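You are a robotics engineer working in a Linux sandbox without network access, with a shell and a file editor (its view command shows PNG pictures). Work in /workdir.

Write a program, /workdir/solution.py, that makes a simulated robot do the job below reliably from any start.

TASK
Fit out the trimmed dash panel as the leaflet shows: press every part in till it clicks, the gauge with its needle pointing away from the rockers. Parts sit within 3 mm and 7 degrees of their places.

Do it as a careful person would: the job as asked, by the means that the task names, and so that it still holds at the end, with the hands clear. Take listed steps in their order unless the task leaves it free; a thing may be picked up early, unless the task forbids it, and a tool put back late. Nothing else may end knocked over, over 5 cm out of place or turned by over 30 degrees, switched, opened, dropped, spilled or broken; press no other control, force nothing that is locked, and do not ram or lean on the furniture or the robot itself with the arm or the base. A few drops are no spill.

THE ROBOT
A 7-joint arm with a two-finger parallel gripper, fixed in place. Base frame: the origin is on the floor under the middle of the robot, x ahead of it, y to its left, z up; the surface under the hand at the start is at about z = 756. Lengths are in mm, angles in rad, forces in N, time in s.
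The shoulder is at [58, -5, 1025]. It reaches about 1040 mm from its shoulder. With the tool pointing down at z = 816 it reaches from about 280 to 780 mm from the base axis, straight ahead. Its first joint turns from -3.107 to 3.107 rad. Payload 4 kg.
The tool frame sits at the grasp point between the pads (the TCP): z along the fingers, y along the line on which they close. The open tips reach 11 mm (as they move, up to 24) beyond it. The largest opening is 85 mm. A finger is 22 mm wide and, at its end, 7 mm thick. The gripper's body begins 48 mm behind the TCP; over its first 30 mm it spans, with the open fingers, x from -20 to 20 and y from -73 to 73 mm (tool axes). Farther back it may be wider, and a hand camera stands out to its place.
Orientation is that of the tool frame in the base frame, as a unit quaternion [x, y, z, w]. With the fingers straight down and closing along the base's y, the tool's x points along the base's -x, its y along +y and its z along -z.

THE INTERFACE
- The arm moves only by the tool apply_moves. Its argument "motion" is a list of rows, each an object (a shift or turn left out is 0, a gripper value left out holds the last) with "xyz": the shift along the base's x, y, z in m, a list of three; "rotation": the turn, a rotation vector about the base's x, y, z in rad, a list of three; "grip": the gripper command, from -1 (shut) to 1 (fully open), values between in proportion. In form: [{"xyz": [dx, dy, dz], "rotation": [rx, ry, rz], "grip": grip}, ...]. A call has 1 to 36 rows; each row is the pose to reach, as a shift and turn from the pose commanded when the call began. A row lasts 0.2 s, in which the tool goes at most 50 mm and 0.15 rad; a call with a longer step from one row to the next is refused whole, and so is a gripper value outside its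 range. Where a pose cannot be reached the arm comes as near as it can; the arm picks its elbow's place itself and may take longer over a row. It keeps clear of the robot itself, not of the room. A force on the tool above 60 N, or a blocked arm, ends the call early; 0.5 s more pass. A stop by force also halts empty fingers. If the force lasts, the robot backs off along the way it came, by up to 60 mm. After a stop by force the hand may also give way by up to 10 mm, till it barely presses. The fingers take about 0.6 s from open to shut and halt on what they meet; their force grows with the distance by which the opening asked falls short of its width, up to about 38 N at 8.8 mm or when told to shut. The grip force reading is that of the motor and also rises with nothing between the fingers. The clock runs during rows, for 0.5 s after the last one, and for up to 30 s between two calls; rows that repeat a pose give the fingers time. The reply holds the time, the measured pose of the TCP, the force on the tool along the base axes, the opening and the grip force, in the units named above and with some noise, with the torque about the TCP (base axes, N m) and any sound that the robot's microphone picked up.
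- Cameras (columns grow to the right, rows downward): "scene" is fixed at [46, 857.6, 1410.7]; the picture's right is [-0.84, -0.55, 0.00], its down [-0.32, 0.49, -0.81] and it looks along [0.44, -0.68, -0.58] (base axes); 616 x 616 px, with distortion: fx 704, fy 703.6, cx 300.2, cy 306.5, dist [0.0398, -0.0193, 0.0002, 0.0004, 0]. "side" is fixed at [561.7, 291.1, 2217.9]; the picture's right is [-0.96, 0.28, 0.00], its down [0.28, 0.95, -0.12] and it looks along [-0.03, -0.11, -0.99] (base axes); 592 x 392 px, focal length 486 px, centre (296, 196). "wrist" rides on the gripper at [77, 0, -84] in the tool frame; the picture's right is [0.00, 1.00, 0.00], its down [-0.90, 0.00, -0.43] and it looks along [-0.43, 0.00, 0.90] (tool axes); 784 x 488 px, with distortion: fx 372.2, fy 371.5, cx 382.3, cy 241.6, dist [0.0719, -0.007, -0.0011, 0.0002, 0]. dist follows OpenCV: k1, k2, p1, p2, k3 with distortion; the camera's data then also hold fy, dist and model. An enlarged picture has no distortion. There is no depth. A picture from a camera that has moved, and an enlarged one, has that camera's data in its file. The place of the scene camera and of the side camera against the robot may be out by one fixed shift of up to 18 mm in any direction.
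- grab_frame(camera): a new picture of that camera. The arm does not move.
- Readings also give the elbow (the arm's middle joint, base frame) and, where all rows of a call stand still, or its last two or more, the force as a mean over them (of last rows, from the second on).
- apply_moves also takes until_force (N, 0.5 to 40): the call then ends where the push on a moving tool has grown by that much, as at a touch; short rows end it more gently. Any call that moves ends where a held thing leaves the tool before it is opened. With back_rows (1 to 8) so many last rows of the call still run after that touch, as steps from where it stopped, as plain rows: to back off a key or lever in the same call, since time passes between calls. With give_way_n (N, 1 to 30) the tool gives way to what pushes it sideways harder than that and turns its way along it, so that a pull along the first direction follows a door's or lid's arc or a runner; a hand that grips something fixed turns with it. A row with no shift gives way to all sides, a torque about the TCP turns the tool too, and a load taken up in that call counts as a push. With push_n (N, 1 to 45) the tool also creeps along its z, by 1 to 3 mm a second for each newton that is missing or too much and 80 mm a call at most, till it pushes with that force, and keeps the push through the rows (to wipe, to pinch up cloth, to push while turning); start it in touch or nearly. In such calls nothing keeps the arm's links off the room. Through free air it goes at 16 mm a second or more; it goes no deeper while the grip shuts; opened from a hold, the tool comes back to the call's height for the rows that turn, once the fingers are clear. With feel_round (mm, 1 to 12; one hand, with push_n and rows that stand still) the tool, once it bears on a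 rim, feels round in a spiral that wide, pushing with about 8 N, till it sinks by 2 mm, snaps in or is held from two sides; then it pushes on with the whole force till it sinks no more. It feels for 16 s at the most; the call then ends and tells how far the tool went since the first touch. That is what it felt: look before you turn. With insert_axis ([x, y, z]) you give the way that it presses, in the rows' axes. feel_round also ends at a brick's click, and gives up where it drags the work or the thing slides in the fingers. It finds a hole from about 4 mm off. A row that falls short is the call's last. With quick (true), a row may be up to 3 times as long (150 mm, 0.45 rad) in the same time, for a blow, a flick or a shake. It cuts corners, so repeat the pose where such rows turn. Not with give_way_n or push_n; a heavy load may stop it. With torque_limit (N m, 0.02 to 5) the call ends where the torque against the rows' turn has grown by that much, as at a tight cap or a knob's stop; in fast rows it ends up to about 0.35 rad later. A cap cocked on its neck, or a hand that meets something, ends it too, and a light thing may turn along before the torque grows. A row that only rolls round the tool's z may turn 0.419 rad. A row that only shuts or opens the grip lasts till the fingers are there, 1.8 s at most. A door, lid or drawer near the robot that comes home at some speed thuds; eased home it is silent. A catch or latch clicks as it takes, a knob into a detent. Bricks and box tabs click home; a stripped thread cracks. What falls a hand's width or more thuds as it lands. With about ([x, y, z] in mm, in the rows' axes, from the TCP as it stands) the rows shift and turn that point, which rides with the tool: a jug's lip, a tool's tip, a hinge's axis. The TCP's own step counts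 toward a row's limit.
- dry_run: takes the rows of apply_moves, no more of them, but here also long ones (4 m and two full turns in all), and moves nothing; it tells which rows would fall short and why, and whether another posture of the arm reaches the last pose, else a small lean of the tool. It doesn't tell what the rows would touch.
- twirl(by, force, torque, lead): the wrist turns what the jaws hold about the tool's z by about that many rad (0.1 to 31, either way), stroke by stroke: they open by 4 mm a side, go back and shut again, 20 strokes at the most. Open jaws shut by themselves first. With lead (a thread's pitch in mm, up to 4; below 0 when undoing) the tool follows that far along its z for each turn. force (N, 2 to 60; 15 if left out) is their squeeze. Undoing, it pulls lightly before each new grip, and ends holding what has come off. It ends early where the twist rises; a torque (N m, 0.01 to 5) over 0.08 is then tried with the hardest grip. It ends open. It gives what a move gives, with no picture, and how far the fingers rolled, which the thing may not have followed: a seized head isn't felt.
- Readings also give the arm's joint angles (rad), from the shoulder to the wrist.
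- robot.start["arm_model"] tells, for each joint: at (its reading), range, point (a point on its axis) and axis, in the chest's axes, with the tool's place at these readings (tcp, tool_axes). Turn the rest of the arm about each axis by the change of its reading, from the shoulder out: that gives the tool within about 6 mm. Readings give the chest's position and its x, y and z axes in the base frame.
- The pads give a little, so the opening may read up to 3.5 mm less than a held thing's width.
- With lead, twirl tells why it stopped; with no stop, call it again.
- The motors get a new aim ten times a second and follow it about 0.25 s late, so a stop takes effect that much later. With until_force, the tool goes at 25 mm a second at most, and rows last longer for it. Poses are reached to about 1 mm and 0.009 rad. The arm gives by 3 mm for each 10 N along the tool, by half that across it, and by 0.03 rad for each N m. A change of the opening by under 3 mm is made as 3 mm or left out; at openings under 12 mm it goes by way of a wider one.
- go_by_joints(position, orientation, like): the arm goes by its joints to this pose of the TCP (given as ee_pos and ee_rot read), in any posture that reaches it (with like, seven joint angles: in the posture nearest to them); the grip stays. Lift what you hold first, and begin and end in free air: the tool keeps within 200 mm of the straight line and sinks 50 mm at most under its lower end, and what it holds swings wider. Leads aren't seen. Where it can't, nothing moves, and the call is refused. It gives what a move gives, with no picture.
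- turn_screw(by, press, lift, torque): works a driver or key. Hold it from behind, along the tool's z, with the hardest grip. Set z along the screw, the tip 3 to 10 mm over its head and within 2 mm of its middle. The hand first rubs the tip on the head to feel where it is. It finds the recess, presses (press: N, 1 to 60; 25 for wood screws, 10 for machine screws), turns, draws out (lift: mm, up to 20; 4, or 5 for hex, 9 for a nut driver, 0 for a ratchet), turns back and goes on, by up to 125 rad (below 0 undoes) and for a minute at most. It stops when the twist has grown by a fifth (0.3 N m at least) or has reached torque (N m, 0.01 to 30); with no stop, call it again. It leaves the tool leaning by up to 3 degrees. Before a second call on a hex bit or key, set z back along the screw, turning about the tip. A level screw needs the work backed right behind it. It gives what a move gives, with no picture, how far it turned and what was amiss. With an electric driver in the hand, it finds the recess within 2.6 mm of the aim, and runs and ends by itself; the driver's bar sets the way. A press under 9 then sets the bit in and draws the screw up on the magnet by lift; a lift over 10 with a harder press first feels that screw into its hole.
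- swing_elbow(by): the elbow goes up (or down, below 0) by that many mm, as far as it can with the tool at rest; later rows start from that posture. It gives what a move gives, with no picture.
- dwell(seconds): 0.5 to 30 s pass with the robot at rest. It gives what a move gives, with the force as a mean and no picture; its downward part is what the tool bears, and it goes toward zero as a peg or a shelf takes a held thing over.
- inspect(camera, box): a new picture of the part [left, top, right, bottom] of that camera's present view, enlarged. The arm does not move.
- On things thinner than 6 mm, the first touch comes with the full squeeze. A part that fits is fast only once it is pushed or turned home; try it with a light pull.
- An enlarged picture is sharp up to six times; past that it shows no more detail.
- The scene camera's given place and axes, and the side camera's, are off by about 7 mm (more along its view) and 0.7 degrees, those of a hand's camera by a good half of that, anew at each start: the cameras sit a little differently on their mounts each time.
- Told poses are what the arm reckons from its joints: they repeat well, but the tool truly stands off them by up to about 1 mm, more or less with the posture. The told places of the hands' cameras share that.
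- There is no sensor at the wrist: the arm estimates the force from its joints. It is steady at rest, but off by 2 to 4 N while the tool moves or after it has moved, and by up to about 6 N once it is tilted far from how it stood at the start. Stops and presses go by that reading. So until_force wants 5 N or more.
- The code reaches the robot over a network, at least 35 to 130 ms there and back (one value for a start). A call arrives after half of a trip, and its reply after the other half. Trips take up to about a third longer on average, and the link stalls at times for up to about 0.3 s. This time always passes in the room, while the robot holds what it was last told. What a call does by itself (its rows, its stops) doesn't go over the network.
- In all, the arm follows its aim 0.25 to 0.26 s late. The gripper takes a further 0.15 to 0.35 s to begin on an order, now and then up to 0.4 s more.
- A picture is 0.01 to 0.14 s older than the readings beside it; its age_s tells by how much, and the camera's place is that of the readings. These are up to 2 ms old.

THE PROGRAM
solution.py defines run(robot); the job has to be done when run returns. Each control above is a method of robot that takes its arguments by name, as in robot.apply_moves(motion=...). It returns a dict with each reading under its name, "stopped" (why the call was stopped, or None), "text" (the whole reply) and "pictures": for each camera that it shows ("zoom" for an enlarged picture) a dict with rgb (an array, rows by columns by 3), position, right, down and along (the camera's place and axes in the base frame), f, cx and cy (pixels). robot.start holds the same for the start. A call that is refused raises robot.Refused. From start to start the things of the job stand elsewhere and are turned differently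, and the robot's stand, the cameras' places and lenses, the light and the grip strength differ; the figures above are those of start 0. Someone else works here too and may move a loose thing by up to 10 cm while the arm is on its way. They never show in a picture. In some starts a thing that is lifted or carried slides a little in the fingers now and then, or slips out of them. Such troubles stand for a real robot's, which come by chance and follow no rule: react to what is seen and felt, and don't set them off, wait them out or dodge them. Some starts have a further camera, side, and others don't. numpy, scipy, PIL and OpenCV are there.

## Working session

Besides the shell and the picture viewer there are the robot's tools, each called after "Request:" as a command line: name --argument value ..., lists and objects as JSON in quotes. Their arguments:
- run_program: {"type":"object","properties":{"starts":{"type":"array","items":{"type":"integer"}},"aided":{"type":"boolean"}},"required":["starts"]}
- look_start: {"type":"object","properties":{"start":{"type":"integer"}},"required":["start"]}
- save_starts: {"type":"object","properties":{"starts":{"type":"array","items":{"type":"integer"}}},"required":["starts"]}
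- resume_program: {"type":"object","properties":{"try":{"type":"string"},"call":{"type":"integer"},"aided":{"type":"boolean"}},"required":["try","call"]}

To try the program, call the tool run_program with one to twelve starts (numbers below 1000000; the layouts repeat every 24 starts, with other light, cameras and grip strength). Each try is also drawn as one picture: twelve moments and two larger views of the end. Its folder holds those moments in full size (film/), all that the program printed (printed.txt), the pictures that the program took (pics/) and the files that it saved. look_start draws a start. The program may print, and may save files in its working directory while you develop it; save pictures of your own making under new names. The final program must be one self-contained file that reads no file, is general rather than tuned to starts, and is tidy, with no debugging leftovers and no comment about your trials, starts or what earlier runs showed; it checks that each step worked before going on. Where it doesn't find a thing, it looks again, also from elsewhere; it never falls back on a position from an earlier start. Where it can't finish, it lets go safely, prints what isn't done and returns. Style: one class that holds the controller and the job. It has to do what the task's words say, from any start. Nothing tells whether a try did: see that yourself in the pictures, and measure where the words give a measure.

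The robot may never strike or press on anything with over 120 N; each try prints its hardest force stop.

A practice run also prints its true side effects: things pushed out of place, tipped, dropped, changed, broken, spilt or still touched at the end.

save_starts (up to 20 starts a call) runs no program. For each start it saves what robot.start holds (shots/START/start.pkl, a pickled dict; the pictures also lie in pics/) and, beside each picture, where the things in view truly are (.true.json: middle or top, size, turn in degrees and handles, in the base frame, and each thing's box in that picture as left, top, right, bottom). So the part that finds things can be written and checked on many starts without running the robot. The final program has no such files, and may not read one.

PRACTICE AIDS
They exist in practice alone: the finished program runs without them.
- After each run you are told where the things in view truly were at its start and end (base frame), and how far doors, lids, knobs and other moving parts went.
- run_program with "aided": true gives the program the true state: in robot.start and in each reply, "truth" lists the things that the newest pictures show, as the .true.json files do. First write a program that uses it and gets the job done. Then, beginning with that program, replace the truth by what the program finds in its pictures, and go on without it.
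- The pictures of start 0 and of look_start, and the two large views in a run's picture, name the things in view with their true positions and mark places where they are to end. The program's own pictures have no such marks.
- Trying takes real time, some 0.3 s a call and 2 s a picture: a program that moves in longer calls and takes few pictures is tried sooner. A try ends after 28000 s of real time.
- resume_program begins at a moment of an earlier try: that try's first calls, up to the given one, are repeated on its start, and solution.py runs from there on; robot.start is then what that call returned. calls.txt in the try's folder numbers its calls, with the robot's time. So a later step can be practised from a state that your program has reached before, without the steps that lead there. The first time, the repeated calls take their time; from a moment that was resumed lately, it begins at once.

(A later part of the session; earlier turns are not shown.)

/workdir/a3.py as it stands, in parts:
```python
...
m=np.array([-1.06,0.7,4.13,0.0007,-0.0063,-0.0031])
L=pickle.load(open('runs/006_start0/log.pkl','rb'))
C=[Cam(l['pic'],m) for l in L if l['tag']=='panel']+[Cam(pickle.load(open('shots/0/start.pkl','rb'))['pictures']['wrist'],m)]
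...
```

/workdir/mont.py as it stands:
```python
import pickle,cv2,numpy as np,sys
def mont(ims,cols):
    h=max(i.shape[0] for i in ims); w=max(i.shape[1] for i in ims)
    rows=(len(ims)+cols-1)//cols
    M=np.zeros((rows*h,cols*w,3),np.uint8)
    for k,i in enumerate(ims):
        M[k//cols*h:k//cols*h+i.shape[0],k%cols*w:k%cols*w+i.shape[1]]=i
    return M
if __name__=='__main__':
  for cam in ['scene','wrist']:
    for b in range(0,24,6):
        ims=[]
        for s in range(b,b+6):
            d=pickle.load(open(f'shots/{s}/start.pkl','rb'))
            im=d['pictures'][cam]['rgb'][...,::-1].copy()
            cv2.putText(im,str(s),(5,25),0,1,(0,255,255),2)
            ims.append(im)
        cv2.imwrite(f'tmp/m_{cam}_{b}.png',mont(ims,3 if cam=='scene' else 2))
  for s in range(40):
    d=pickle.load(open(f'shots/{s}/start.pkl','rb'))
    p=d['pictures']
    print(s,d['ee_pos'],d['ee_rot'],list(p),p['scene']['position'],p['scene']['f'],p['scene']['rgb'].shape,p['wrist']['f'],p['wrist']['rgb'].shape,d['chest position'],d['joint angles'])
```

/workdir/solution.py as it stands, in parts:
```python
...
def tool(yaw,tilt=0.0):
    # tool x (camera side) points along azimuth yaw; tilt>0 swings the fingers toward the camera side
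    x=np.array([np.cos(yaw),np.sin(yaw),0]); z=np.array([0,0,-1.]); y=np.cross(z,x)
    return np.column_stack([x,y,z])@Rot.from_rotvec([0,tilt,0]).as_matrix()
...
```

View /workdir/tmp/a.png

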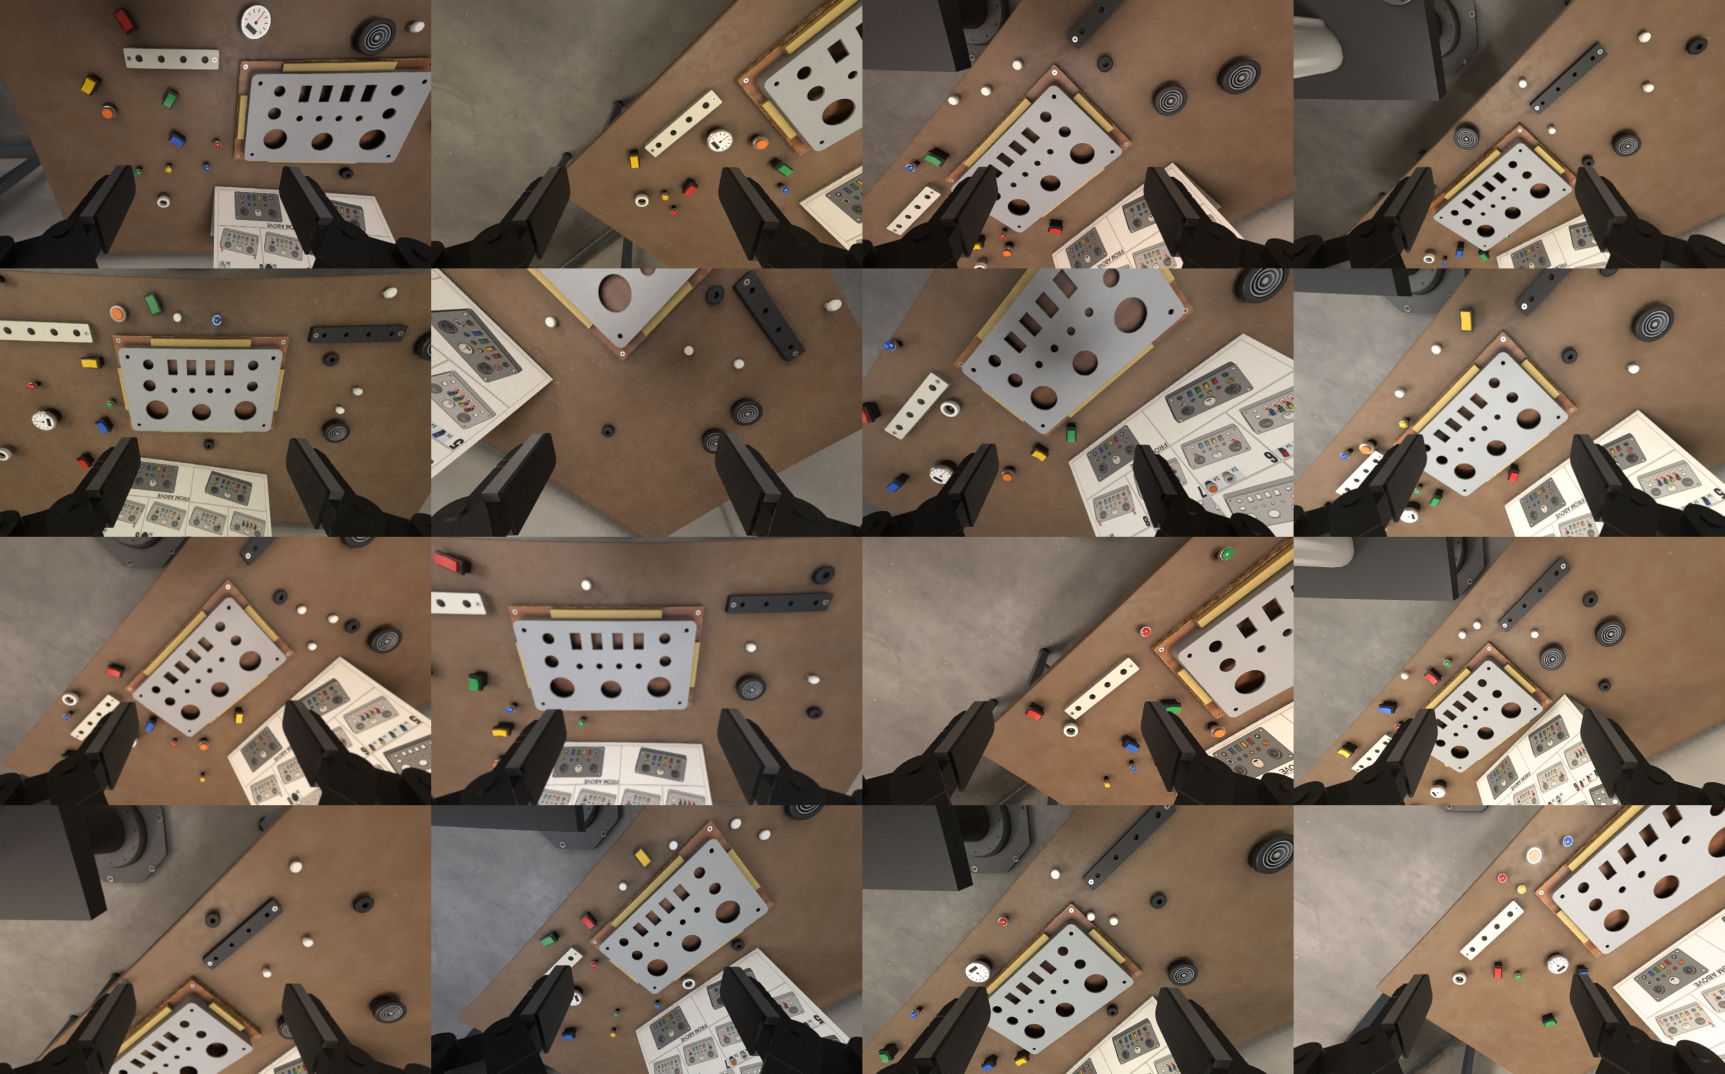

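```bash
mkdir -p /workdir/src && cd /workdir/src && cat > p1.py <<'E'
"""Fit out the dash panel: find each part, carry it to its hole and press it in till it clicks.

Lengths are in mm, angles in rad, forces in N. A pose is a 4 x 4 matrix. The panel's frame lies in
the middle of its face, x along the rows of holes and y from the rockers toward the vents. A part's
frame lies in the foot of its stem, z toward its head, x along a rocker or the gauge's needle.
"""
from types import SimpleNamespace

import cv2
import numpy as np
from numpy.linalg import inv, norm
from scipy.ndimage import maximum_filter1d
from scipy.optimize import least_squares
from scipy.spatial.transform import Rotation

# ---------------------------------------------------------------- the kit

COLOURS = {'red': -57, 'yellow': -19, 'green': 19, 'blue': 57}

# The leaflet's steps in their order: the part and its place on the panel.
STEPS = [('vent', -98, 40), ('vent', 98, 40), ('gauge', 0, 45),
         *[(f'{colour} lens', x, -8) for colour, x in COLOURS.items()],
         *[(f'{colour} rocker', x, -58) for colour, x in COLOURS.items()],
         ('horn', -108, -18), ('port', 108, -18), ('grommet', -105, -63), ('grommet', 105, -63),
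         *[('clip', x, y) for y in (78, -78) for x in (-143, 143)]]

# Each part's section from foot to top: radius, height and the paint of the band that leads there.
SECTIONS = {
    'vent': [(23, 0, 'black'), (24, 1, 'black'), (24, 18, 'black'), (29, 18, 'black'),
             (29, 26, 'black'), (27.2, 28, 'black'), (20.5, 28, 'black'), (19.2, 27.5, 'black'),
             (18, 27.5, 'grey'), (14.2, 27.5, 'black'), (13, 27.5, 'grey'), (9.2, 27.5, 'black'),
             (8, 27.5, 'grey'), (3.5, 27.5, 'black'), (0, 27.5, 'grey')],
    'gauge': [(20, 0, 'black'), (21, 1, 'black'), (21, 22.8, 'black'), (26, 22.8, 'chrome'),
              (26, 29, 'chrome'), (24.5, 30.6, 'chrome'), (22.1, 31, 'chrome'), (2.6, 31, 'white'),
              (0, 31, 'black')],
    'horn': [(10, 0, 'black'), (11, 1, 'black'), (11, 17, 'black'), (15, 17, 'chrome'),
             (15, 23, 'chrome'), (14, 24, 'chrome'), (10.5, 24, 'chrome'), (10.5, 27.7, 'orange'),
             (9, 29, 'orange'), (0, 29, 'orange')],
    'port': [(11.5, 0, 'chrome'), (12.5, 1, 'chrome'), (12.5, 18, 'chrome'), (16, 18, 'white'),
             (16, 26, 'white'), (15, 27, 'white'), (10.4, 27, 'white'), (0, 27, 'chrome')],
    'grommet': [(9, 0, 'black'), (10, 1, 'black'), (10, 10, 'black'), (14, 10, 'black'),
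                (14, 16, 'black'), (12, 18, 'black'), (5, 18, 'black'), (0, 18, 'chrome')],
    'clip': [(2.5, 0, 'white'), (3.5, 1, 'white'), (3.5, 14, 'white'), (8, 14, 'white'),
             (8, 20.3, 'white'), (6.5, 22, 'white'), (0, 22, 'white')],
    **{f'{colour} lens': [(5, 0, 'black'), (6, 1, 'black'), (6, 14, 'black'), (9, 14, 'chrome'),
                          (9, 21, 'chrome'), (8, 22, 'chrome'), (7.2, 22, 'chrome'),
                          (7.2, 24.6, colour), (4.5, 26, colour), (0, 26.5, colour)]
       for colour in COLOURS},
    **{f'{colour} rocker': [(8, 0, 'black'), (9, 1, 'black'), (9, 16, 'black'), (11, 16, 'black'),
                            (11, 24, 'black'), (8.25, 24, 'black'), (8.25, 30, colour),
                            (0, 30, colour)]
       for colour in COLOURS}}
STEM, HEAD = 2, 4       # the rows of a section at which the stem and the head's wall end
ROCKER_EXCESS = 6.5     # by which a rocker's half length exceeds its half width
ROCKER_SAG = 1.8        # of the middle of its cap
HOLE_PLAY = 0.3
SHEET = 2.7

# The bench in the panel's frame: middle, half sizes, top and the paints that the thing shows.
TABLE_DEPTH = 50
TABLE_EDGES = (-650, 650, -215, 485)
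JIG_PAINTS = ('table', 'orange', 'yellow', 'grey', 'white')
FIXTURES = [(0, 0, 160, 95, 0, ('grey', 'black', 'table')),
            (0, 0, 178, 113, -38, JIG_PAINTS),
            (0, 0, 96, 110, -24, JIG_PAINTS), (0, 0, 175, 50, -24, JIG_PAINTS),
            (313, -115, 92, 16, -34, ('white', 'grey', 'black', 'table')),
            (-313, -115, 92, 16, -34, ('black', 'grey', 'white', 'table'))]
LEAFLET_WIDTH, LEAFLET_DEPTH, LEAFLET_HEIGHT = 421, 150, 258
USUAL_PANEL_HEIGHT = 790

# ---------------------------------------------------------------- the robot

UPPER_ARM, FOREARM, WRIST_TO_TCP = 420.8, 314.3, 309.5
CAMERA_PLACE = np.array([76.9, 0, -84.7])
CAMERA_PITCH = 0.445
FULL_OPENING = 85.0
UP = np.array([0.0, 0.0, 1.0])


# ---------------------------------------------------------------- poses

def pose(axes=np.eye(3), position=(0, 0, 0)):
    """The pose, or the array of poses, with these axes at this position."""
    axes, position = np.asarray(axes), np.asarray(position)
    result = np.zeros(np.broadcast_shapes(axes.shape[:-2], position.shape[:-1]) + (4, 4))
    result[..., :3, :3], result[..., :3, 3], result[..., 3, 3] = axes, position, 1
    return result


def turn(vector):
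    return Rotation.from_rotvec(vector).as_matrix()


def turn_between(first, second):
    """The rotation vector, in base axes, that takes the first pose's axes to the second's."""
    return Rotation.from_matrix(second[..., :3, :3] @ first[:3, :3].T).as_rotvec()


def level(position, yaw=0.0):
    return pose(turn(np.multiply.outer(yaw, UP)), position)


def shifted(frame, shift):
    return pose(frame[..., :3, :3], frame[..., :3, 3] + shift)


def carry(frame, points):
    """Points given in a frame, seen from outside it."""
    return np.asarray(points) @ np.swapaxes(frame[..., :3, :3], -1, -2) + (
        frame[..., None, :3, 3] if frame.ndim > 2 else frame[:3, 3])


def wrap(angle, period=2 * np.pi):
    return (angle + period / 2) % period - period / 2


def yaw_of(frame):
    return np.arctan2(frame[..., 1, 0], frame[..., 0, 0])


def unit(vectors):
    return vectors / np.maximum(norm(vectors, axis=-1, keepdims=True), 1e-9)


def grid(*ranges):
    """All combinations of the values given, one to a row."""
    return np.stack(np.meshgrid(*ranges, indexing='ij'), -1).reshape(-1, len(ranges)).astype(float)


# ---------------------------------------------------------------- arm and hand

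def tool_axes(heading, lean):
    """Tool axes with the camera's side toward heading; lean swings the fingers toward that side."""
    heading, lean = np.broadcast_arrays(heading, lean)
    ahead = np.stack([np.cos(heading), np.sin(heading), 0 * heading], -1)
    cos, sin = np.cos(lean)[..., None], np.sin(lean)[..., None]
    return np.stack([cos * ahead + sin * UP, np.cross(ahead, UP), sin * ahead - cos * UP], -1)


def tool_angles(tool):
    """Heading and lean of a tool pose."""
    return np.arctan2(tool[..., 0, 1], -tool[..., 1, 1]), np.arctan2(tool[..., 2, 0], -tool[..., 2, 2])


def arm_joints(tools, shoulder):
    """Elbow-up joint angles for an array of tool poses, and whether each is comfortably in reach."""
    wrist = tools[:, :3, 3] - WRIST_TO_TCP * tools[:, :3, 2] - shoulder
    bend = (norm(wrist, axis=1) ** 2 - UPPER_ARM ** 2 - FOREARM ** 2) / (2 * UPPER_ARM * FOREARM)
    elbow = np.arccos(np.clip(bend, -1, 1))
    base = np.arctan2(wrist[:, 1], wrist[:, 0])
    lift = (np.arctan2(norm(wrist[:, :2], axis=1), wrist[:, 2])
            - np.arctan2(FOREARM * np.sin(elbow), UPPER_ARM + FOREARM * np.cos(elbow)))
    forearm = Rotation.from_euler('ZY', np.c_[base, lift + elbow]).as_matrix()
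    hand = np.swapaxes(forearm, 1, 2) @ tools[:, :3, :3] * [-1, -1, 1]
    twist = -np.arctan2(hand[:, 1, 2], hand[:, 0, 2])
    pitch = np.arccos(np.clip(hand[:, 2, 2], -1, 1))
    roll = -np.arctan2(hand[:, 2, 1], -hand[:, 2, 0])
    in_reach = ((elbow > 0.35) & (elbow < 2.42) & (pitch > 0.25) & (pitch < 1.95)
                & (abs(twist) < 1.9) & (abs(roll) < 2.8) & (abs(base) < 2.8))
    return np.c_[base, lift, 0 * base, elbow, twist, pitch, roll], in_reach


def tip_depth(opening):
    """How far the fingertips reach beyond the TCP: they swing on an arc."""
    return np.sqrt(57.49 ** 2 - (opening / 2 - 5.65) ** 2) - 33


def finger_pieces(opening):
    """Corners of the convex pieces of both fingers, in the tool's frame."""
    side, tip = opening / 2, tip_depth(opening)
    pieces = [grid((-11, 11), (side, side + 7), (tip, tip - 38)),
              grid((-7, 7), (side + 7, side + 14), (tip - 5, tip - 38)),
              np.r_[grid((-19, 19), (side, side + 22), [tip - 36]),
                    grid((-20, 20), (min(side, 20), 73), [-55])]]
    return pieces + [piece * [1, -1, 1] for piece in pieces]


def hand_points(opening):
    """Points on the outside of the hand, in the tool's frame."""
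    side, tip = opening / 2, tip_depth(opening)
    half = np.r_[grid(np.linspace(-11, 11, 5), (side, side + 7), tip - np.array([0, 8, 18])),
                 grid((-7, 0, 7), [side + 14], tip - np.array([5, 14, 24])),
                 grid((-19, 0, 19), (side, side + 22), [tip - 36]),
                 grid((-20, 0, 20), np.linspace(0, 73, 5), [-48]),
                 grid((64, 77, 90, 103), (0, 14), (-78, -110)),
                 grid((45, 85), (26, 52), (-125, -160)),
                 grid((-59, -47, -35), (0, 17), (-80, -125))]
    angle, depth = grid(np.arange(8) * np.pi / 4, (-85, -125, -170, -220, -280, -350)).T
    return np.r_[half, half * [1, -1, 1], np.c_[46 * np.cos(angle), 46 * np.sin(angle), depth]]


# ---------------------------------------------------------------- obstacles

def block(frame, x, y, half_x, half_y, top, rounding=0.0, slope=0.0):
    """An obstacle solid from the floor up to its top, given in a level frame; it may rise along y."""
    return [*carry(frame, (x, y, top)), yaw_of(frame), half_x, half_y, rounding, slope]


def block_distances(points, blocks):
    """How far each point lies beside each block, and how far above it."""
    x, y, top, yaw, half_x, half_y, rounding, slope = np.asarray(blocks, np.float32).T
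    points = np.asarray(points, np.float32)[..., None]
    dx, dy = points[..., 0, :] - x, points[..., 1, :] - y
    along, across = dx * np.cos(yaw) + dy * np.sin(yaw), dy * np.cos(yaw) - dx * np.sin(yaw)
    dx, dy = abs(along) - half_x, abs(across) - half_y
    beside = np.hypot(np.maximum(dx, 0), np.maximum(dy, 0)) + np.minimum(np.maximum(dx, dy), 0)
    return beside - rounding, (points[..., 2, :] - top - slope * across) / np.hypot(1, slope)


def clearance(tools, points, blocks):
    """The least distance from the points, carried by each tool pose, to any block."""
    return np.maximum(*block_distances(carry(tools, points), blocks)).min(axis=(-1, -2))


# ---------------------------------------------------------------- shapes

def outline(kind, radius):
    """Corners of a part's level section of this radius, or half width."""
    if 'rocker' in kind:
        corners = [(1, 0), (1, 1), (0, 1), (-1, 1), (-1, 0), (-1, -1), (0, -1), (1, -1)]
        return np.array(corners) * [radius and radius + ROCKER_EXCESS + 0.5 * (radius > 10), radius]
    angles = np.arange(40) * np.pi / 20
    return radius * np.c_[np.cos(angles), np.sin(angles)]


def sample_lines(starts, ends, spacing):
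    """Points along straight lines: their line's number, the points, the length each stands for."""
    lengths = norm(ends - starts, axis=1)
    counts = np.ceil(lengths / spacing).astype(int)
    line = np.repeat(np.arange(len(counts)), counts)
    share = np.concatenate([(np.arange(count) + 0.5) / count for count in counts if count])
    return line, starts[line] + share[:, None] * (ends - starts)[line], lengths[line] / counts[line]


def make_shape(kind):
    """A part's mesh of rings, and points along all its edges with the faces on either side."""
    section = [(0, 0, None)] + SECTIONS[kind]
    rings = np.array([np.insert(outline(kind, radius), 2, z, axis=1) for radius, z, _ in section], float)
    if 'rocker' in kind:
        rings[-2:, :, 2] -= ROCKER_SAG * (rings[-2:, :, 0] == 0)
    paints = np.array([paint for _, _, paint in section[1:]])
    following = np.roll(rings, -1, axis=1)
    normals = unit(np.cross(following[1:] - rings[:-1], rings[1:] - following[:-1]))
    faces = np.arange(normals[..., 0].size).reshape(normals.shape[:2])
    starts = np.r_[rings[1:-1], rings[:-1]].reshape(-1, 3)
    ends = np.r_[following[1:-1], rings[1:]].reshape(-1, 3)
    sides = np.c_[np.r_[faces[:-1], faces].ravel(), np.r_[faces[1:], np.roll(faces, 1, 1)].ravel()]
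    line, points, lengths = sample_lines(starts, ends, 2.5)
    sides = sides[line]
    (stem, stem_length, _), (head, head_top, _) = SECTIONS[kind][STEM], SECTIONS[kind][HEAD]
    return SimpleNamespace(
        kind=kind, rings=rings, paints=paints, corners=rings.reshape(-1, 3), square='rocker' in kind,
        stem=stem, stem_length=stem_length, head=head, height=rings[..., 2].max(),
        waist=np.array([0, 0, (stem_length + head_top) / 2]),
        points=points, tangents=unit(ends - starts)[line], lengths=lengths,
        normals=normals.reshape(-1, 3)[sides], sides=paints[sides // faces.shape[1]])


SHAPES = {kind: make_shape(kind) for kind in SECTIONS}


def inside(shape, points):
    """Whether points, given in a part's frame, lie within the part."""
    x, y, z = np.moveaxis(abs(points), -1, 0)
    distance = np.maximum(x - ROCKER_EXCESS, y) if shape.square else np.hypot(x, y)
    radii, heights = np.array([row[:2] for row in SECTIONS[shape.kind]]).T
    heights = np.minimum(heights, shape.height - ROCKER_SAG * shape.square)
    rising = np.r_[True, heights[1:] >= np.maximum.accumulate(heights)[:-1]]
    return distance < np.interp(points[..., 2], heights[rising], radii[rising], left=0, right=0) - 0.1


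def part_block(part):
    """The obstacle that a part makes."""
    shape = SHAPES[part.kind]
    corners = carry(part.pose, shape.corners)
    if abs(part.pose[2, 2]) > 0.95 and not shape.square:
        middle = carry(part.pose, shape.waist)
        return block(level(middle), 0, 0, 0, 0, corners[:, 2].max() - middle[2], shape.head)
    axis = part.pose[:3, 0 if abs(part.pose[2, 2]) > 0.95 else 2]
    frame = level(part.pose[:3, 3], np.arctan2(axis[1], axis[0]))
    corners = carry(inv(frame), corners)
    low, high = corners.min(0), corners.max(0)
    return block(frame, *(low + high)[:2] / 2, *(high - low)[:2] / 2, high[2])

E
cat > p2.py <<'E'

# ---------------------------------------------------------------- pictures

def make_view(picture, camera=None):
    """A picture with its camera's model; the pose is the one told unless another is given."""
    if camera is None:
        axes = np.column_stack([picture['right'], picture['down'], picture['along']])
        camera = pose(Rotation.from_matrix(axes).as_matrix(), picture['position'])
    return SimpleNamespace(
        camera=camera, tones=np.log(picture['rgb'].astype(np.float32) + 12),
        size=np.array(picture['rgb'].shape[1::-1]), cover=np.zeros(picture['rgb'].shape[:2], np.uint8),
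        focal=np.array([picture['f'], picture.get('fy', picture['f'])]),
        centre=np.array([picture['cx'], picture['cy']]), lens=picture.get('dist', np.zeros(5)))


def distort(view, flat):
    k1, k2, p1, p2, k3 = view.lens
    x, y = flat[..., 0], flat[..., 1]
    square = np.minimum(x * x + y * y, 3.0)
    gain = 1 + square * (k1 + square * (k2 + square * k3))
    return np.stack([x * gain + 2 * p1 * x * y + p2 * (square + 2 * x * x),
                     y * gain + p1 * (square + 2 * y * y) + 2 * p2 * x * y], -1)


def project(view, points):
    """The pixels at which points are seen."""
    local = carry(inv(view.camera), points)
    flat = local[..., :2] / np.maximum(local[..., 2:], 1.0)
    return distort(view, flat) * view.focal + view.centre


def ground(view, pixels, height):
    """The points at this height that are seen at these pixels."""
    flat = wanted = (np.asarray(pixels) - view.centre) / view.focal
    for _ in range(6):
        flat = flat + 0.9 * (wanted - distort(view, flat))
    rays = np.insert(flat, 2, 1, axis=-1) @ view.camera[:3, :3].T
    return view.camera[:3, 3] + rays * (height - view.camera[2, 3]) / np.minimum(rays[..., 2:], -0.05)


def scale_at(view, point):
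    """Pixels to a mm at a point."""
    return view.focal[0] / max(carry(inv(view.camera), point)[2], 1.0)


def sample(image, pixels, outside=0.0):
    """An image's values at a two-dimensional array of pixels."""
    return cv2.remap(image, pixels.astype(np.float32), None, cv2.INTER_LINEAR,
                     borderMode=cv2.BORDER_CONSTANT, borderValue=[outside] * 4)


def in_sight(view, points):
    """Whether points lie within the picture and are not covered."""
    return sample(view.cover, project(view, points)[None], outside=255)[0] == 0


def fill(image, pixels, value, margin=0):
    """Paint the convex hull of some pixels, widened by a margin."""
    hull = cv2.convexHull(np.round(np.clip(pixels.reshape(-1, 2), -4e3, 4e3) * 8).astype(np.int32))
    cv2.fillConvexPoly(image, hull, value, shift=3)
    if margin:
        cv2.polylines(image, [hull], True, value, 2 * int(np.ceil(margin)), shift=3)


def cover_part(view, shape, frame):
    """Mark what a part hides."""
    rings = project(view, carry(frame, shape.rings))
    for piece in (rings[:STEM + 2], rings[STEM + 2:]):
        fill(view.cover, piece, 255, scale_at(view, frame[:3, 3]))


def plan_points(frame, half_x, half_y, step):
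    """A raster of points in a frame's level plane, with rows along its x."""
    y, x = np.mgrid[-(half_y // step):half_y // step + 1, -(half_x // step):half_x // step + 1] * step
    return carry(frame, np.dstack([x, y, 0 * x]))


def best_match(image, points, templates):
    """Score, point and key of the best match of any of the templates in a plan view."""
    matches = []
    for key, template in templates:
        scores = cv2.filter2D(image, -1, template.astype(np.float32), borderType=cv2.BORDER_REPLICATE)
        matches.append((scores.max(), points.reshape(-1, 3)[scores.argmax()], key))
    return max(matches, key=lambda match: match[0])


# ---------------------------------------------------------------- fitting edges

def part_edges(shape, eye):
    """The edges of a part that show from an eye in its frame: points, tangents and weights."""
    sight = eye - shape.points
    facing = np.einsum('nsk,nk->ns', shape.normals, sight) > 0
    crease = np.einsum('nk,nk->n', shape.normals[:, 0], shape.normals[:, 1]) < 0.9
    border = shape.sides[:, 0] != shape.sides[:, 1]
    rim = facing[:, 0] != facing[:, 1]
    shown = np.flatnonzero(rim | facing.all(1) & (crease | border))
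    rays = shape.points[shown, None] + unit(sight[shown, None]) * np.arange(1, 40, 1.5)[:, None]
    shown = shown[~inside(shape, rays).any(1)]
    weights = shape.lengths * np.where(rim | border, 1.0, 0.5)
    return shape.points[shown], shape.tangents[shown], weights[shown]


def hole_edges(steps, eye):
    """The edges of the holes for these steps that show from an eye in the panel's frame."""
    edges = []
    for kind, x, y in steps:
        corners = np.insert(outline(kind, SHAPES[kind].stem + HOLE_PLAY) + (x, y), 2, 0, axis=1)
        ends = np.roll(corners, -1, axis=0)
        line, points, lengths = sample_lines(corners, ends, 3.0)
        tangents = unit(ends - corners)[line]
        far = np.sum(np.cross(UP, tangents) * (eye - points), axis=1) > 0
        edges += [(points, tangents, lengths * np.where(far, 0.3, 1)),
                  (points[far] - SHEET * UP, tangents[far], lengths[far])]
    return [np.concatenate(column) for column in zip(*edges)]


def edge_profiles(view, pixels, normals, reach, step):
    """How marked an edge is at each offset along the normals; only the ridges are kept."""
    offsets = np.arange(-int(reach / step) - 2, int(reach / step) + 3) * step
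    lines = pixels[:, None] + offsets[:, None] * normals[:, None]
    aside = normals[:, None, ::-1] * [-1, 1] * max(1.0, 1.5 * step)
    tones = sum(sample(view.tones, lines + k * aside, np.nan) for k in (-1, 0, 1)) / 3
    change = np.nan_to_num(norm(tones[:, 4:] + tones[:, 3:-1] - tones[:, 1:-3] - tones[:, :-4], axis=2))
    ridges = (change == maximum_filter1d(change, 5, axis=1)) * change ** 2 / (change ** 2 + 0.2 ** 2)
    return offsets[2:-2], ridges


def search_edges(offsets, ridges, weights, slopes, settled, tolerance):
    """The change within the freedoms that lays the most edges on ridges: a narrowing random search."""
    random = np.random.default_rng(0)
    rows = np.arange(len(ridges))
    tries = random.normal(0, 1.2, (3000, slopes.shape[1])) - settled
    tries[0] = 0
    for width, spread in ((2.5, 0.25), (1.5, 0.08), (1.0, 0)):
        bell = np.exp(-0.5 * ((offsets[:, None] - offsets) / (width * tolerance)) ** 2)
        near = np.minimum(ridges @ bell, maximum_filter1d(ridges, 1 + 2 * int(
            width * tolerance / (offsets[1] - offsets[0]) * 1.5), axis=1))
        index = np.round((tries @ slopes.T - offsets[0]) / (offsets[1] - offsets[0])).astype(int)
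        scores = near[rows, index.clip(0, len(offsets) - 1)] @ weights
        best = tries[np.argsort(0.006 * ((tries + settled) ** 2).sum(1) - scores)[:80]]
        tries = np.r_[best, np.repeat(best, 20, 0) + random.normal(0, spread, (1600, best.shape[1]))]
    return best[0]


def fit_edges(view, frame, edges, freedoms, pivot=(0, 0, 0), covered=True):
    """Move a model till its edges lie on the picture's; returns its pose and the share that does.

    edges(eye) gives the model's edges. Each freedom is a shift and a turn about the pivot, in base
    axes and as large as is likely.
    """
    start, freedoms = frame, np.array(freedoms, float)
    middle = carry(frame, pivot)
    settled, share = np.zeros(len(freedoms)), 0.0
    for stage in range(4):
        points, tangents, weights = edges(carry(inv(frame), view.camera[:3, 3]))
        points, tangents = carry(frame, points), tangents @ frame[:3, :3].T
        if covered:
            seen = in_sight(view, points)
            points, tangents, weights = points[seen], tangents[seen], weights[seen]
        if len(points) < 12:
            return start, 0.0
        pixels, weights = project(view, points), weights / weights.sum()
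        normals = unit(project(view, points + 0.1 * tangents) - pixels)[:, ::-1] * [-1, 1]
        moves = freedoms[:, None, :3] + np.cross(freedoms[:, None, 3:], points - carry(frame, pivot))
        slopes = 100 * ((project(view, points + moves / 100) - pixels) * normals).sum(2).T
        tolerance = max(0.8, 0.22 * scale_at(view, points.mean(0)))
        reach = 5 * tolerance + (3, 1, 0, 0)[stage] * norm(slopes, axis=1).max()
        offsets, ridges = edge_profiles(view, pixels, normals, reach, 0.55 * tolerance)
        change = np.zeros(len(freedoms))
        if stage < 2:
            change = search_edges(offsets, ridges, weights, slopes, settled, tolerance)
        for _ in range(8):
            pull = ridges * np.exp(-0.5 * ((offsets - (slopes @ change)[:, None]) / tolerance) ** 2)
            found = pull @ offsets / (pull.sum(1) + 1e-9)
            trust = 25 * weights * np.minimum(pull.sum(1), 1) / tolerance ** 2
            change = np.linalg.solve(slopes.T * trust @ slopes + np.eye(len(change)),
                                     slopes.T @ (trust * found) - settled)
        settled, share = settled + change, weights @ np.minimum(pull.sum(1), 1)
        move = settled @ freedoms
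        frame = pose(turn(move[3:]), middle + move[:3]) @ shifted(start, -middle)
    return frame, share


def fit_part(view, shape, frame, freedoms, covered=True):
    return fit_edges(view, frame, lambda eye: part_edges(shape, eye), freedoms, shape.waist, covered)


def fit_holes(view, panel, steps, freedoms):
    return fit_edges(view, panel, lambda eye: hole_edges(steps, eye), freedoms)


def shift_along(axis, size):
    return np.r_[np.multiply(axis, size), 0, 0, 0]


def turn_about(axis, size):
    return np.r_[0, 0, 0, np.multiply(axis, size)]


# ---------------------------------------------------------------- finding the panel

def panel_template(yaw, step):
    """A plan view of the panel: a pale face with dark holes and a dark surround."""
    points = plan_points(level((0, 0, 0), -yaw), 200, 200, step)
    x, y = abs(points[..., 0]), abs(points[..., 1])
    face, holes = (x < 160) & (y < 95), np.zeros(x.shape, bool)
    for kind, *place in STEPS:
        holes |= inside(SHAPES[kind], points - (*place, -5))
    surround = (x < 172) & (y < 107) & ~face
    return sum(weight * region / region.sum()
               for weight, region in ((1, face & ~holes), (-0.7, holes), (-0.3, surround)))


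def match_panel(view, middle, reach, yaws, step):
    """Score and pose of the best match of the panel within reach of a point."""
    points = plan_points(level(middle), reach + 200, reach + 200, step)
    pixels = project(view, points)
    image, seen = sample(view.tones[..., 2], pixels), sample(view.cover, pixels, outside=255) == 0
    if not seen.any():
        return 0.0, level(middle)
    image[~seen] = image[seen].mean()
    score, point, yaw = best_match(image, points, ((yaw, panel_template(yaw, step)) for yaw in yaws))
    return score, level(point, yaw)

E
cd .. && cat > build.py <<'E'
import sys,glob
parts=sorted(glob.glob('/workdir/src/p[0-9].py'))
src=''.join(open(p).read() for p in parts)
open('/workdir/core.py','w').write(src)
extra=''.join('\n\n'+open(f'/workdir/src/{n}.py').read() for n in sys.argv[1:])
open('/workdir/solution.py','w').write(src+extra)
E
python build.py && cat > t1.py <<'E'
from core import *
import pickle,time
np.set_printoptions(suppress=True,precision=2,linewidth=200)
from mont import mont
M0=pose(np.column_stack([[0,1,0],[-np.cos(CAMERA_PITCH),0,-np.sin(CAMERA_PITCH)],[-np.sin(CAMERA_PITCH),0,np.cos(CAMERA_PITCH)]]),CAMERA_PLACE)
m=np.array([-1.06,0.7,4.13,0.0007,-0.0063,-0.0031])
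def V(l):
    v=make_view(l['pic']); v.camera=v.camera@pose(turn(m[3:]),m[:3]); v.tool=pose(v.camera[:3,:3]@turn(m[3:]).T@M0[:3,:3].T,l['p']+[1.1,.6,0])
    for pc in finger_pieces(l['w']): fill(v.cover,project(v,carry(v.tool,pc)),255,3)
    v.rgb=l['pic']['rgb']; return v
def draw(v,frame,edges,k=1,col=(0,255,0),im=None):
    if im is None: im=cv2.resize(v.rgb[...,::-1],None,fx=k,fy=k,interpolation=cv2.INTER_CUBIC)
    p,t,w=edges(carry(inv(frame),v.camera[:3,3])); 
    for q in project(v,carry(frame,p)): cv2.circle(im,tuple(np.round((q+.5)*k-.5).astype(int)),1 if k>1 else 0,col,-1)
    return im
if __name__=='__main__':
    L=pickle.load(open('runs/006_start0/log.pkl','rb')); ims=[]
    P=level((545.5,200.65,789.55),-1.571); E=np.eye(3)
    for l in L:
        if l['tag']!='panel': continue
        v=V(l); t=time.time()
        sc,G=match_panel(v,P[:3,3]+[20,-15,0],40,-1.571+np.radians(np.arange(-5,8,2)),2); t1=time.time()
        F,s=fit_holes(v,G,STEPS,[shift_along(e,2) for e in E]+[turn_about(e,.012) for e in E])
        print(round(sc,2),G[:3,3]-P[:3,3],F[:3,3]-P[:3,3],turn_between(P,F)*1000,round(s,2),round(t1-t,2),round(time.time()-t1,2))
        im=draw(v,F,lambda e:hole_edges(STEPS,e)); im[v.cover>0,2]=120; ims.append(im)
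    cv2.imwrite('tmp/a.png',mont(ims[:4],2))
E
python t1.py
```

```text
1.05 [0. 1. 0.] [ 0.01 -0.22 -0.91] [-0.2   4.79 -0.64] 0.58 0.18 0.37
0.88 [0. 1. 0.] [ 0.32 -0.14 -0.61] [ 0.88  1.59 -0.73] 0.59 0.18 0.27
0.95 [ 0. -1.  0.] [-0.02 -0.46 -0.82] [-0.41  1.47 -1.47] 0.58 0.16 0.33
0.69 [0. 1. 0.] [ 0.    0.13 -0.69] [ 1.37  1.73 -0.  ] 0.58 0.19 0.25
1.07 [0. 1. 0.] [-0.19 -0.05 -0.95] [-0.67 -0.74  0.89] 0.56 0.19 0.31
0.88 [ 0. -1.  0.] [ 0.01 -0.25 -0.85] [-0.09  0.07 -0.3 ] 0.6 0.16 0.28
1.04 [ 0. -1.  0.] [-0.15  0.05 -0.58] [ 0.58  0.56 -2.68] 0.56 0.16 0.27
0.84 [ 0. -1.  0.] [-0.1  -0.01 -0.69] [ 1.2   0.64 -1.41] 0.59 0.16 0.27
1.01 [0. 1. 0.] [ 0.19  0.53 -0.6 ] [-0.3  -1.29 -3.22] 0.57 0.18 0.31
0.76 [0. 1. 0.] [-0.25  0.32 -0.56] [ 0.95  1.   -1.54] 0.61 0.17 0.3
1.02 [ 0. -1.  0.] [ 0.09  0.14 -0.61] [1.54 4.37 0.27] 0.58 0.17 0.28
0.84 [ 0. -1.  0.] [ 0.09  0.36 -0.72] [ 0.62  1.71 -0.61] 0.58 0.16 0.23
```

View /workdir/tmp/a.png

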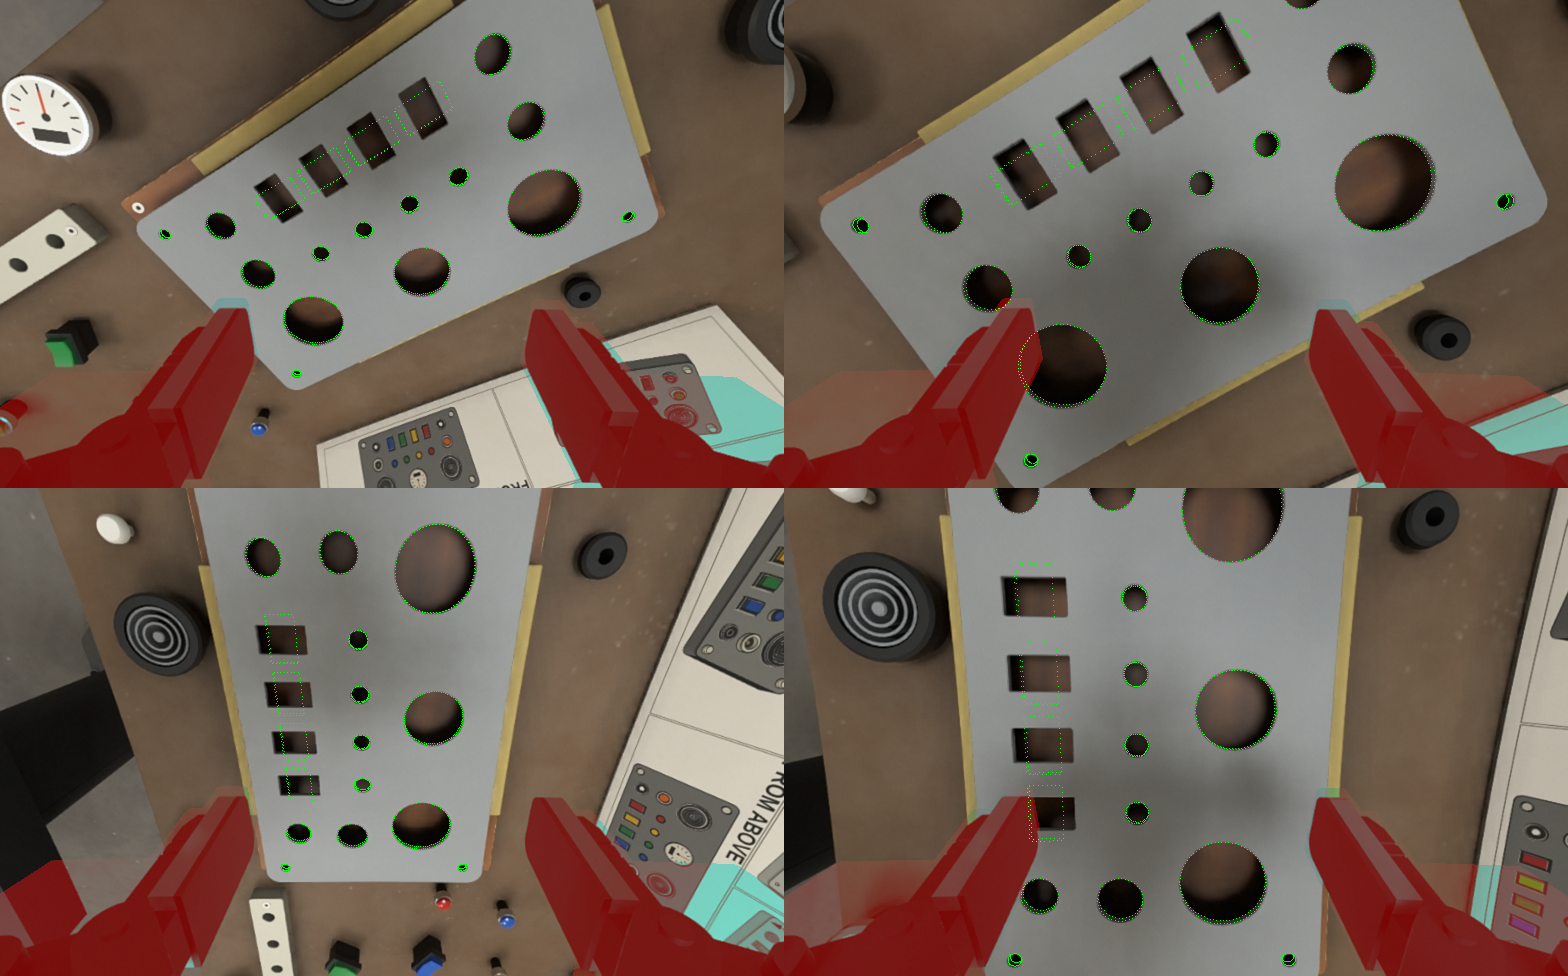

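```bash
cd /workdir && python - <<'E'
import re
def sub(f,a,b,n=1):
    s=open(f).read(); assert a in s,(f,a); open(f,'w').write(s.replace(a,b))
sub('src/p1.py',"z toward its head, x along a rocker","z toward its head, y along a rocker")
sub('src/p1.py',"[radius and radius + ROCKER_EXCESS + 0.5 * (radius > 10), radius]","[radius, radius and radius + ROCKER_EXCESS + 0.5 * (radius > 10)]")
sub('src/p1.py',"(rings[-2:, :, 0] == 0)","(rings[-2:, :, 1] == 0)")
sub('src/p1.py',"np.maximum(x - ROCKER_EXCESS, y)","np.maximum(x, y - ROCKER_EXCESS)")
sub('src/p1.py',"""np.r_[grid((-19, 19), (side, side + 22), [tip - 36]),
                    grid((-20, 20), (min(side, 20), 73), [-55])]]""","""np.r_[grid((-19, 19), (side - 2, side + 14), [tip - 36]),
                    grid((-19, 19), [min(side, 20)], [-55]), grid((-10, 10), [73], [-55])]]""")
sub('src/p2.py',"camera=camera, tones=np.log(picture['rgb'].astype(np.float32) + 12),","camera=camera, rgb=picture['rgb'].astype(np.float32),")
sub('src/p2.py',"""    tones = sum(sample(view.tones, lines + k * aside, np.nan) for k in (-1, 0, 1)) / 3
    change = np.nan_to_num(norm(tones[:, 4:] + tones[:, 3:-1] - tones[:, 1:-3] - tones[:, :-4], axis=2))
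    ridges = (change == maximum_filter1d(change, 5, axis=1)) * change ** 2 / (change ** 2 + 0.2 ** 2)
    return offsets[2:-2], ridges
""","""    rgb = sum(sample(view.rgb, lines + k * aside, np.nan) for k in (-1, 0, 1)) / 3
    change = np.nan_to_num(norm(rgb[:, 4:] + rgb[:, 3:-1] - rgb[:, 1:-3] - rgb[:, :-4], axis=2))
    faint = 0.2 * np.nan_to_num(rgb[:, 2:-2].mean(2)) + 3
    ridges = (change == maximum_filter1d(change, 5, axis=1)) * change ** 2 / (change ** 2 + faint ** 2)
    return offsets[2:-2], ridges
""")
sub('src/p2.py',"image, seen = sample(view.tones[..., 2], pixels), sample(view.cover, pixels, outside=255) == 0","image, seen = np.log(sample(view.rgb[..., 2], pixels) + 12), sample(view.cover, pixels, 255) == 0")
sub('t1.py',"v.rgb=l['pic']['rgb']; return v","return v")
sub('t1.py',"v.rgb[...,::-1],None","v.rgb[...,::-1].astype(np.uint8),None")
E
cat > ed.py <<'E'
def sub(f,a,b):
    f='/workdir/src/'+f+'.py' if '.' not in f else f
    s=open(f).read(); assert s.count(a)==1,(f,s.count(a),a); open(f,'w').write(s.replace(a,b))
def between(f,a,b,new):
    f='/workdir/src/'+f+'.py' if '.' not in f else f
    s=open(f).read(); assert s.count(a)==1,(f,s.count(a),a); i=s.index(a); j=s.index(b,i+len(a)) if b else len(s); open(f,'w').write(s[:i]+new+s[j:])
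E
python build.py && python t1.py && cat > t2.py <<'E'
from t1 import *
def kind_of(n):
    for k in ('vent','gauge','horn','port','grommet','clip'):
        if k in n.split(): return k
    return n.split()[0]+' '+n.split()[-1]
if __name__=='__main__':
  import json
  T=json.load(open('shots/0/pics/000_scene.true.json'))['things']; E=np.eye(3); ims=[]
  for r in ('007','009'):
    for l in pickle.load(open(f'runs/{r}_start0/log.pkl','rb')):
        if l['tag'][0]!='z': continue
        t=T[int(l['tag'][1:])]; k=kind_of(t['name']); v=V(l); S=SHAPES[k]; t0=time.time()
        G=level((t['centre'][0]+1.1+2,t['centre'][1]+.6-2,739.5),np.radians(t['yaw'])+0.06)
        F,s=fit_part(v,S,G,[shift_along(E[0],2.5),shift_along(E[1],2.5),shift_along(E[2],.5)]+[turn_about(UP,.1)]*S.square)
        print(r,l['tag'],k,F[:3,3]-G[:3,3]+[2,-2,0],np.degrees(wrap(yaw_of(F)-yaw_of(G)+.06)).round(1),round(s,2),round(time.time()-t0,2))
        im=draw(v,F,lambda e:part_edges(S,e),2); ims.append(cv2.resize(im[:,296:-296],(380,380),interpolation=cv2.INTER_AREA))
  cv2.imwrite('tmp/a.png',mont(ims[-20:],5))
E
python t2.py
```

```text
1.16 [ 0. -1.  0.] [ 0.02 -0.26 -0.47] [ 0.64  3.51 -0.53] 0.79 0.17 0.34
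0.99 [ 0. -1.  0.] [ 0.35 -0.15 -0.48] [ 0.93  0.4  -0.87] 0.79 0.15 0.26
1.07 [ 0. -1.  0.] [ 0.05 -0.47 -0.04] [ 3.23  0.87 -1.49] 0.76 0.15 0.24
0.79 [0. 1. 0.] [ 0.08  0.1  -0.61] [ 0.67  0.44 -0.23] 0.78 0.15 0.21
1.19 [0. 1. 0.] [-0.16 -0.01 -0.27] [-0.3   0.28  0.53] 0.8 0.15 0.27
1.0 [ 0. -1.  0.] [ 0.07 -0.3  -0.57] [ 0.89  0.07 -1.1 ] 0.79 0.15 0.31
1.17 [ 0. -1.  0.] [-0.14 -0.04 -0.05] [ 1.01 -0.03 -2.24] 0.82 0.15 0.27
0.95 [ 0. -1.  0.] [-0.07 -0.04 -0.44] [ 1.19  0.22 -1.35] 0.83 0.15 0.23
1.14 [0. 1. 0.] [0.15 0.43 0.09] [-1.96  1.73 -0.47] 0.8 0.15 0.26
0.86 [ 0. -1.  0.] [-0.22  0.24 -0.33] [ 1.14 -0.06 -1.25] 0.84 0.15 0.21
1.14 [ 0. -1.  0.] [ 0.22  0.03 -0.17] [-1.49  0.79 -1.61] 0.84 0.15 0.23
0.94 [ 0. -1.  0.] [ 0.12  0.3  -0.5 ] [ 0.81  0.97 -1.23] 0.84 0.15 0.24
007 z0 vent [-0.68 -0.9   0.21] 3.4 0.63 0.17
007 z2 gauge [-1.24  0.9   0.67] 3.4 0.84 0.1
007 z11 red lens [-0.74  1.35 -0.01] 3.4 0.68 0.05
007 z12 red rocker [-1.76  2.23  0.24] 0.2 0.54 0.05
007 z14 yellow rocker [-1.58  1.33  0.15] -1.0 0.53 0.05
009 z0 vent [-0.77 -1.09  0.28] 3.4 0.63 0.18
009 z0 vent [-0.19 -0.12 -0.02] 3.4 0.47 0.12
009 z2 gauge [-1.09  0.95  0.68] 3.4 0.83 0.08
009 z2 gauge [-0.81 -0.82  0.13] 3.4 0.83 0.07
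009 z3 horn [-1.14 -1.19  0.33] 3.4 0.81 0.04
009 z3 horn [-1.26  0.13 -0.01] 3.4 0.87 0.04
009 z4 port [ 0.6  -1.01  0.25] 3.4 0.87 0.04
009 z4 port [-0.5  -0.57  0.06] 3.4 0.91 0.04
009 z6 grommet [ 0.41 -0.6   0.01] 3.4 0.83 0.03
009 z6 grommet [-0.46 -1.22  0.  ] 3.4 0.87 0.03
009 z8 clip [ 0.13 -0.92  0.03] 3.4 0.78 0.03
009 z8 clip [-0.62 -0.47  0.06] 3.4 0.9 0.02
009 z11 red lens [-0.29  2.44 -0.13] 3.4 0.68 0.03
009 z11 red lens [-0.53 -0.03 -0.01] 3.4 0.69 0.03
009 z12 red rocker [-1.97 -1.52  0.2 ] 1.6 0.47 0.04
009 z12 red rocker [-1.28 -0.31 -0.23] 0.1 0.64 0.03
009 z14 yellow rocker [ 0.15 -2.13  0.09] -0.6 0.5 0.04
009 z14 yellow rocker [-1.13  0.1  -0.07] -0.4 0.74 0.03
```

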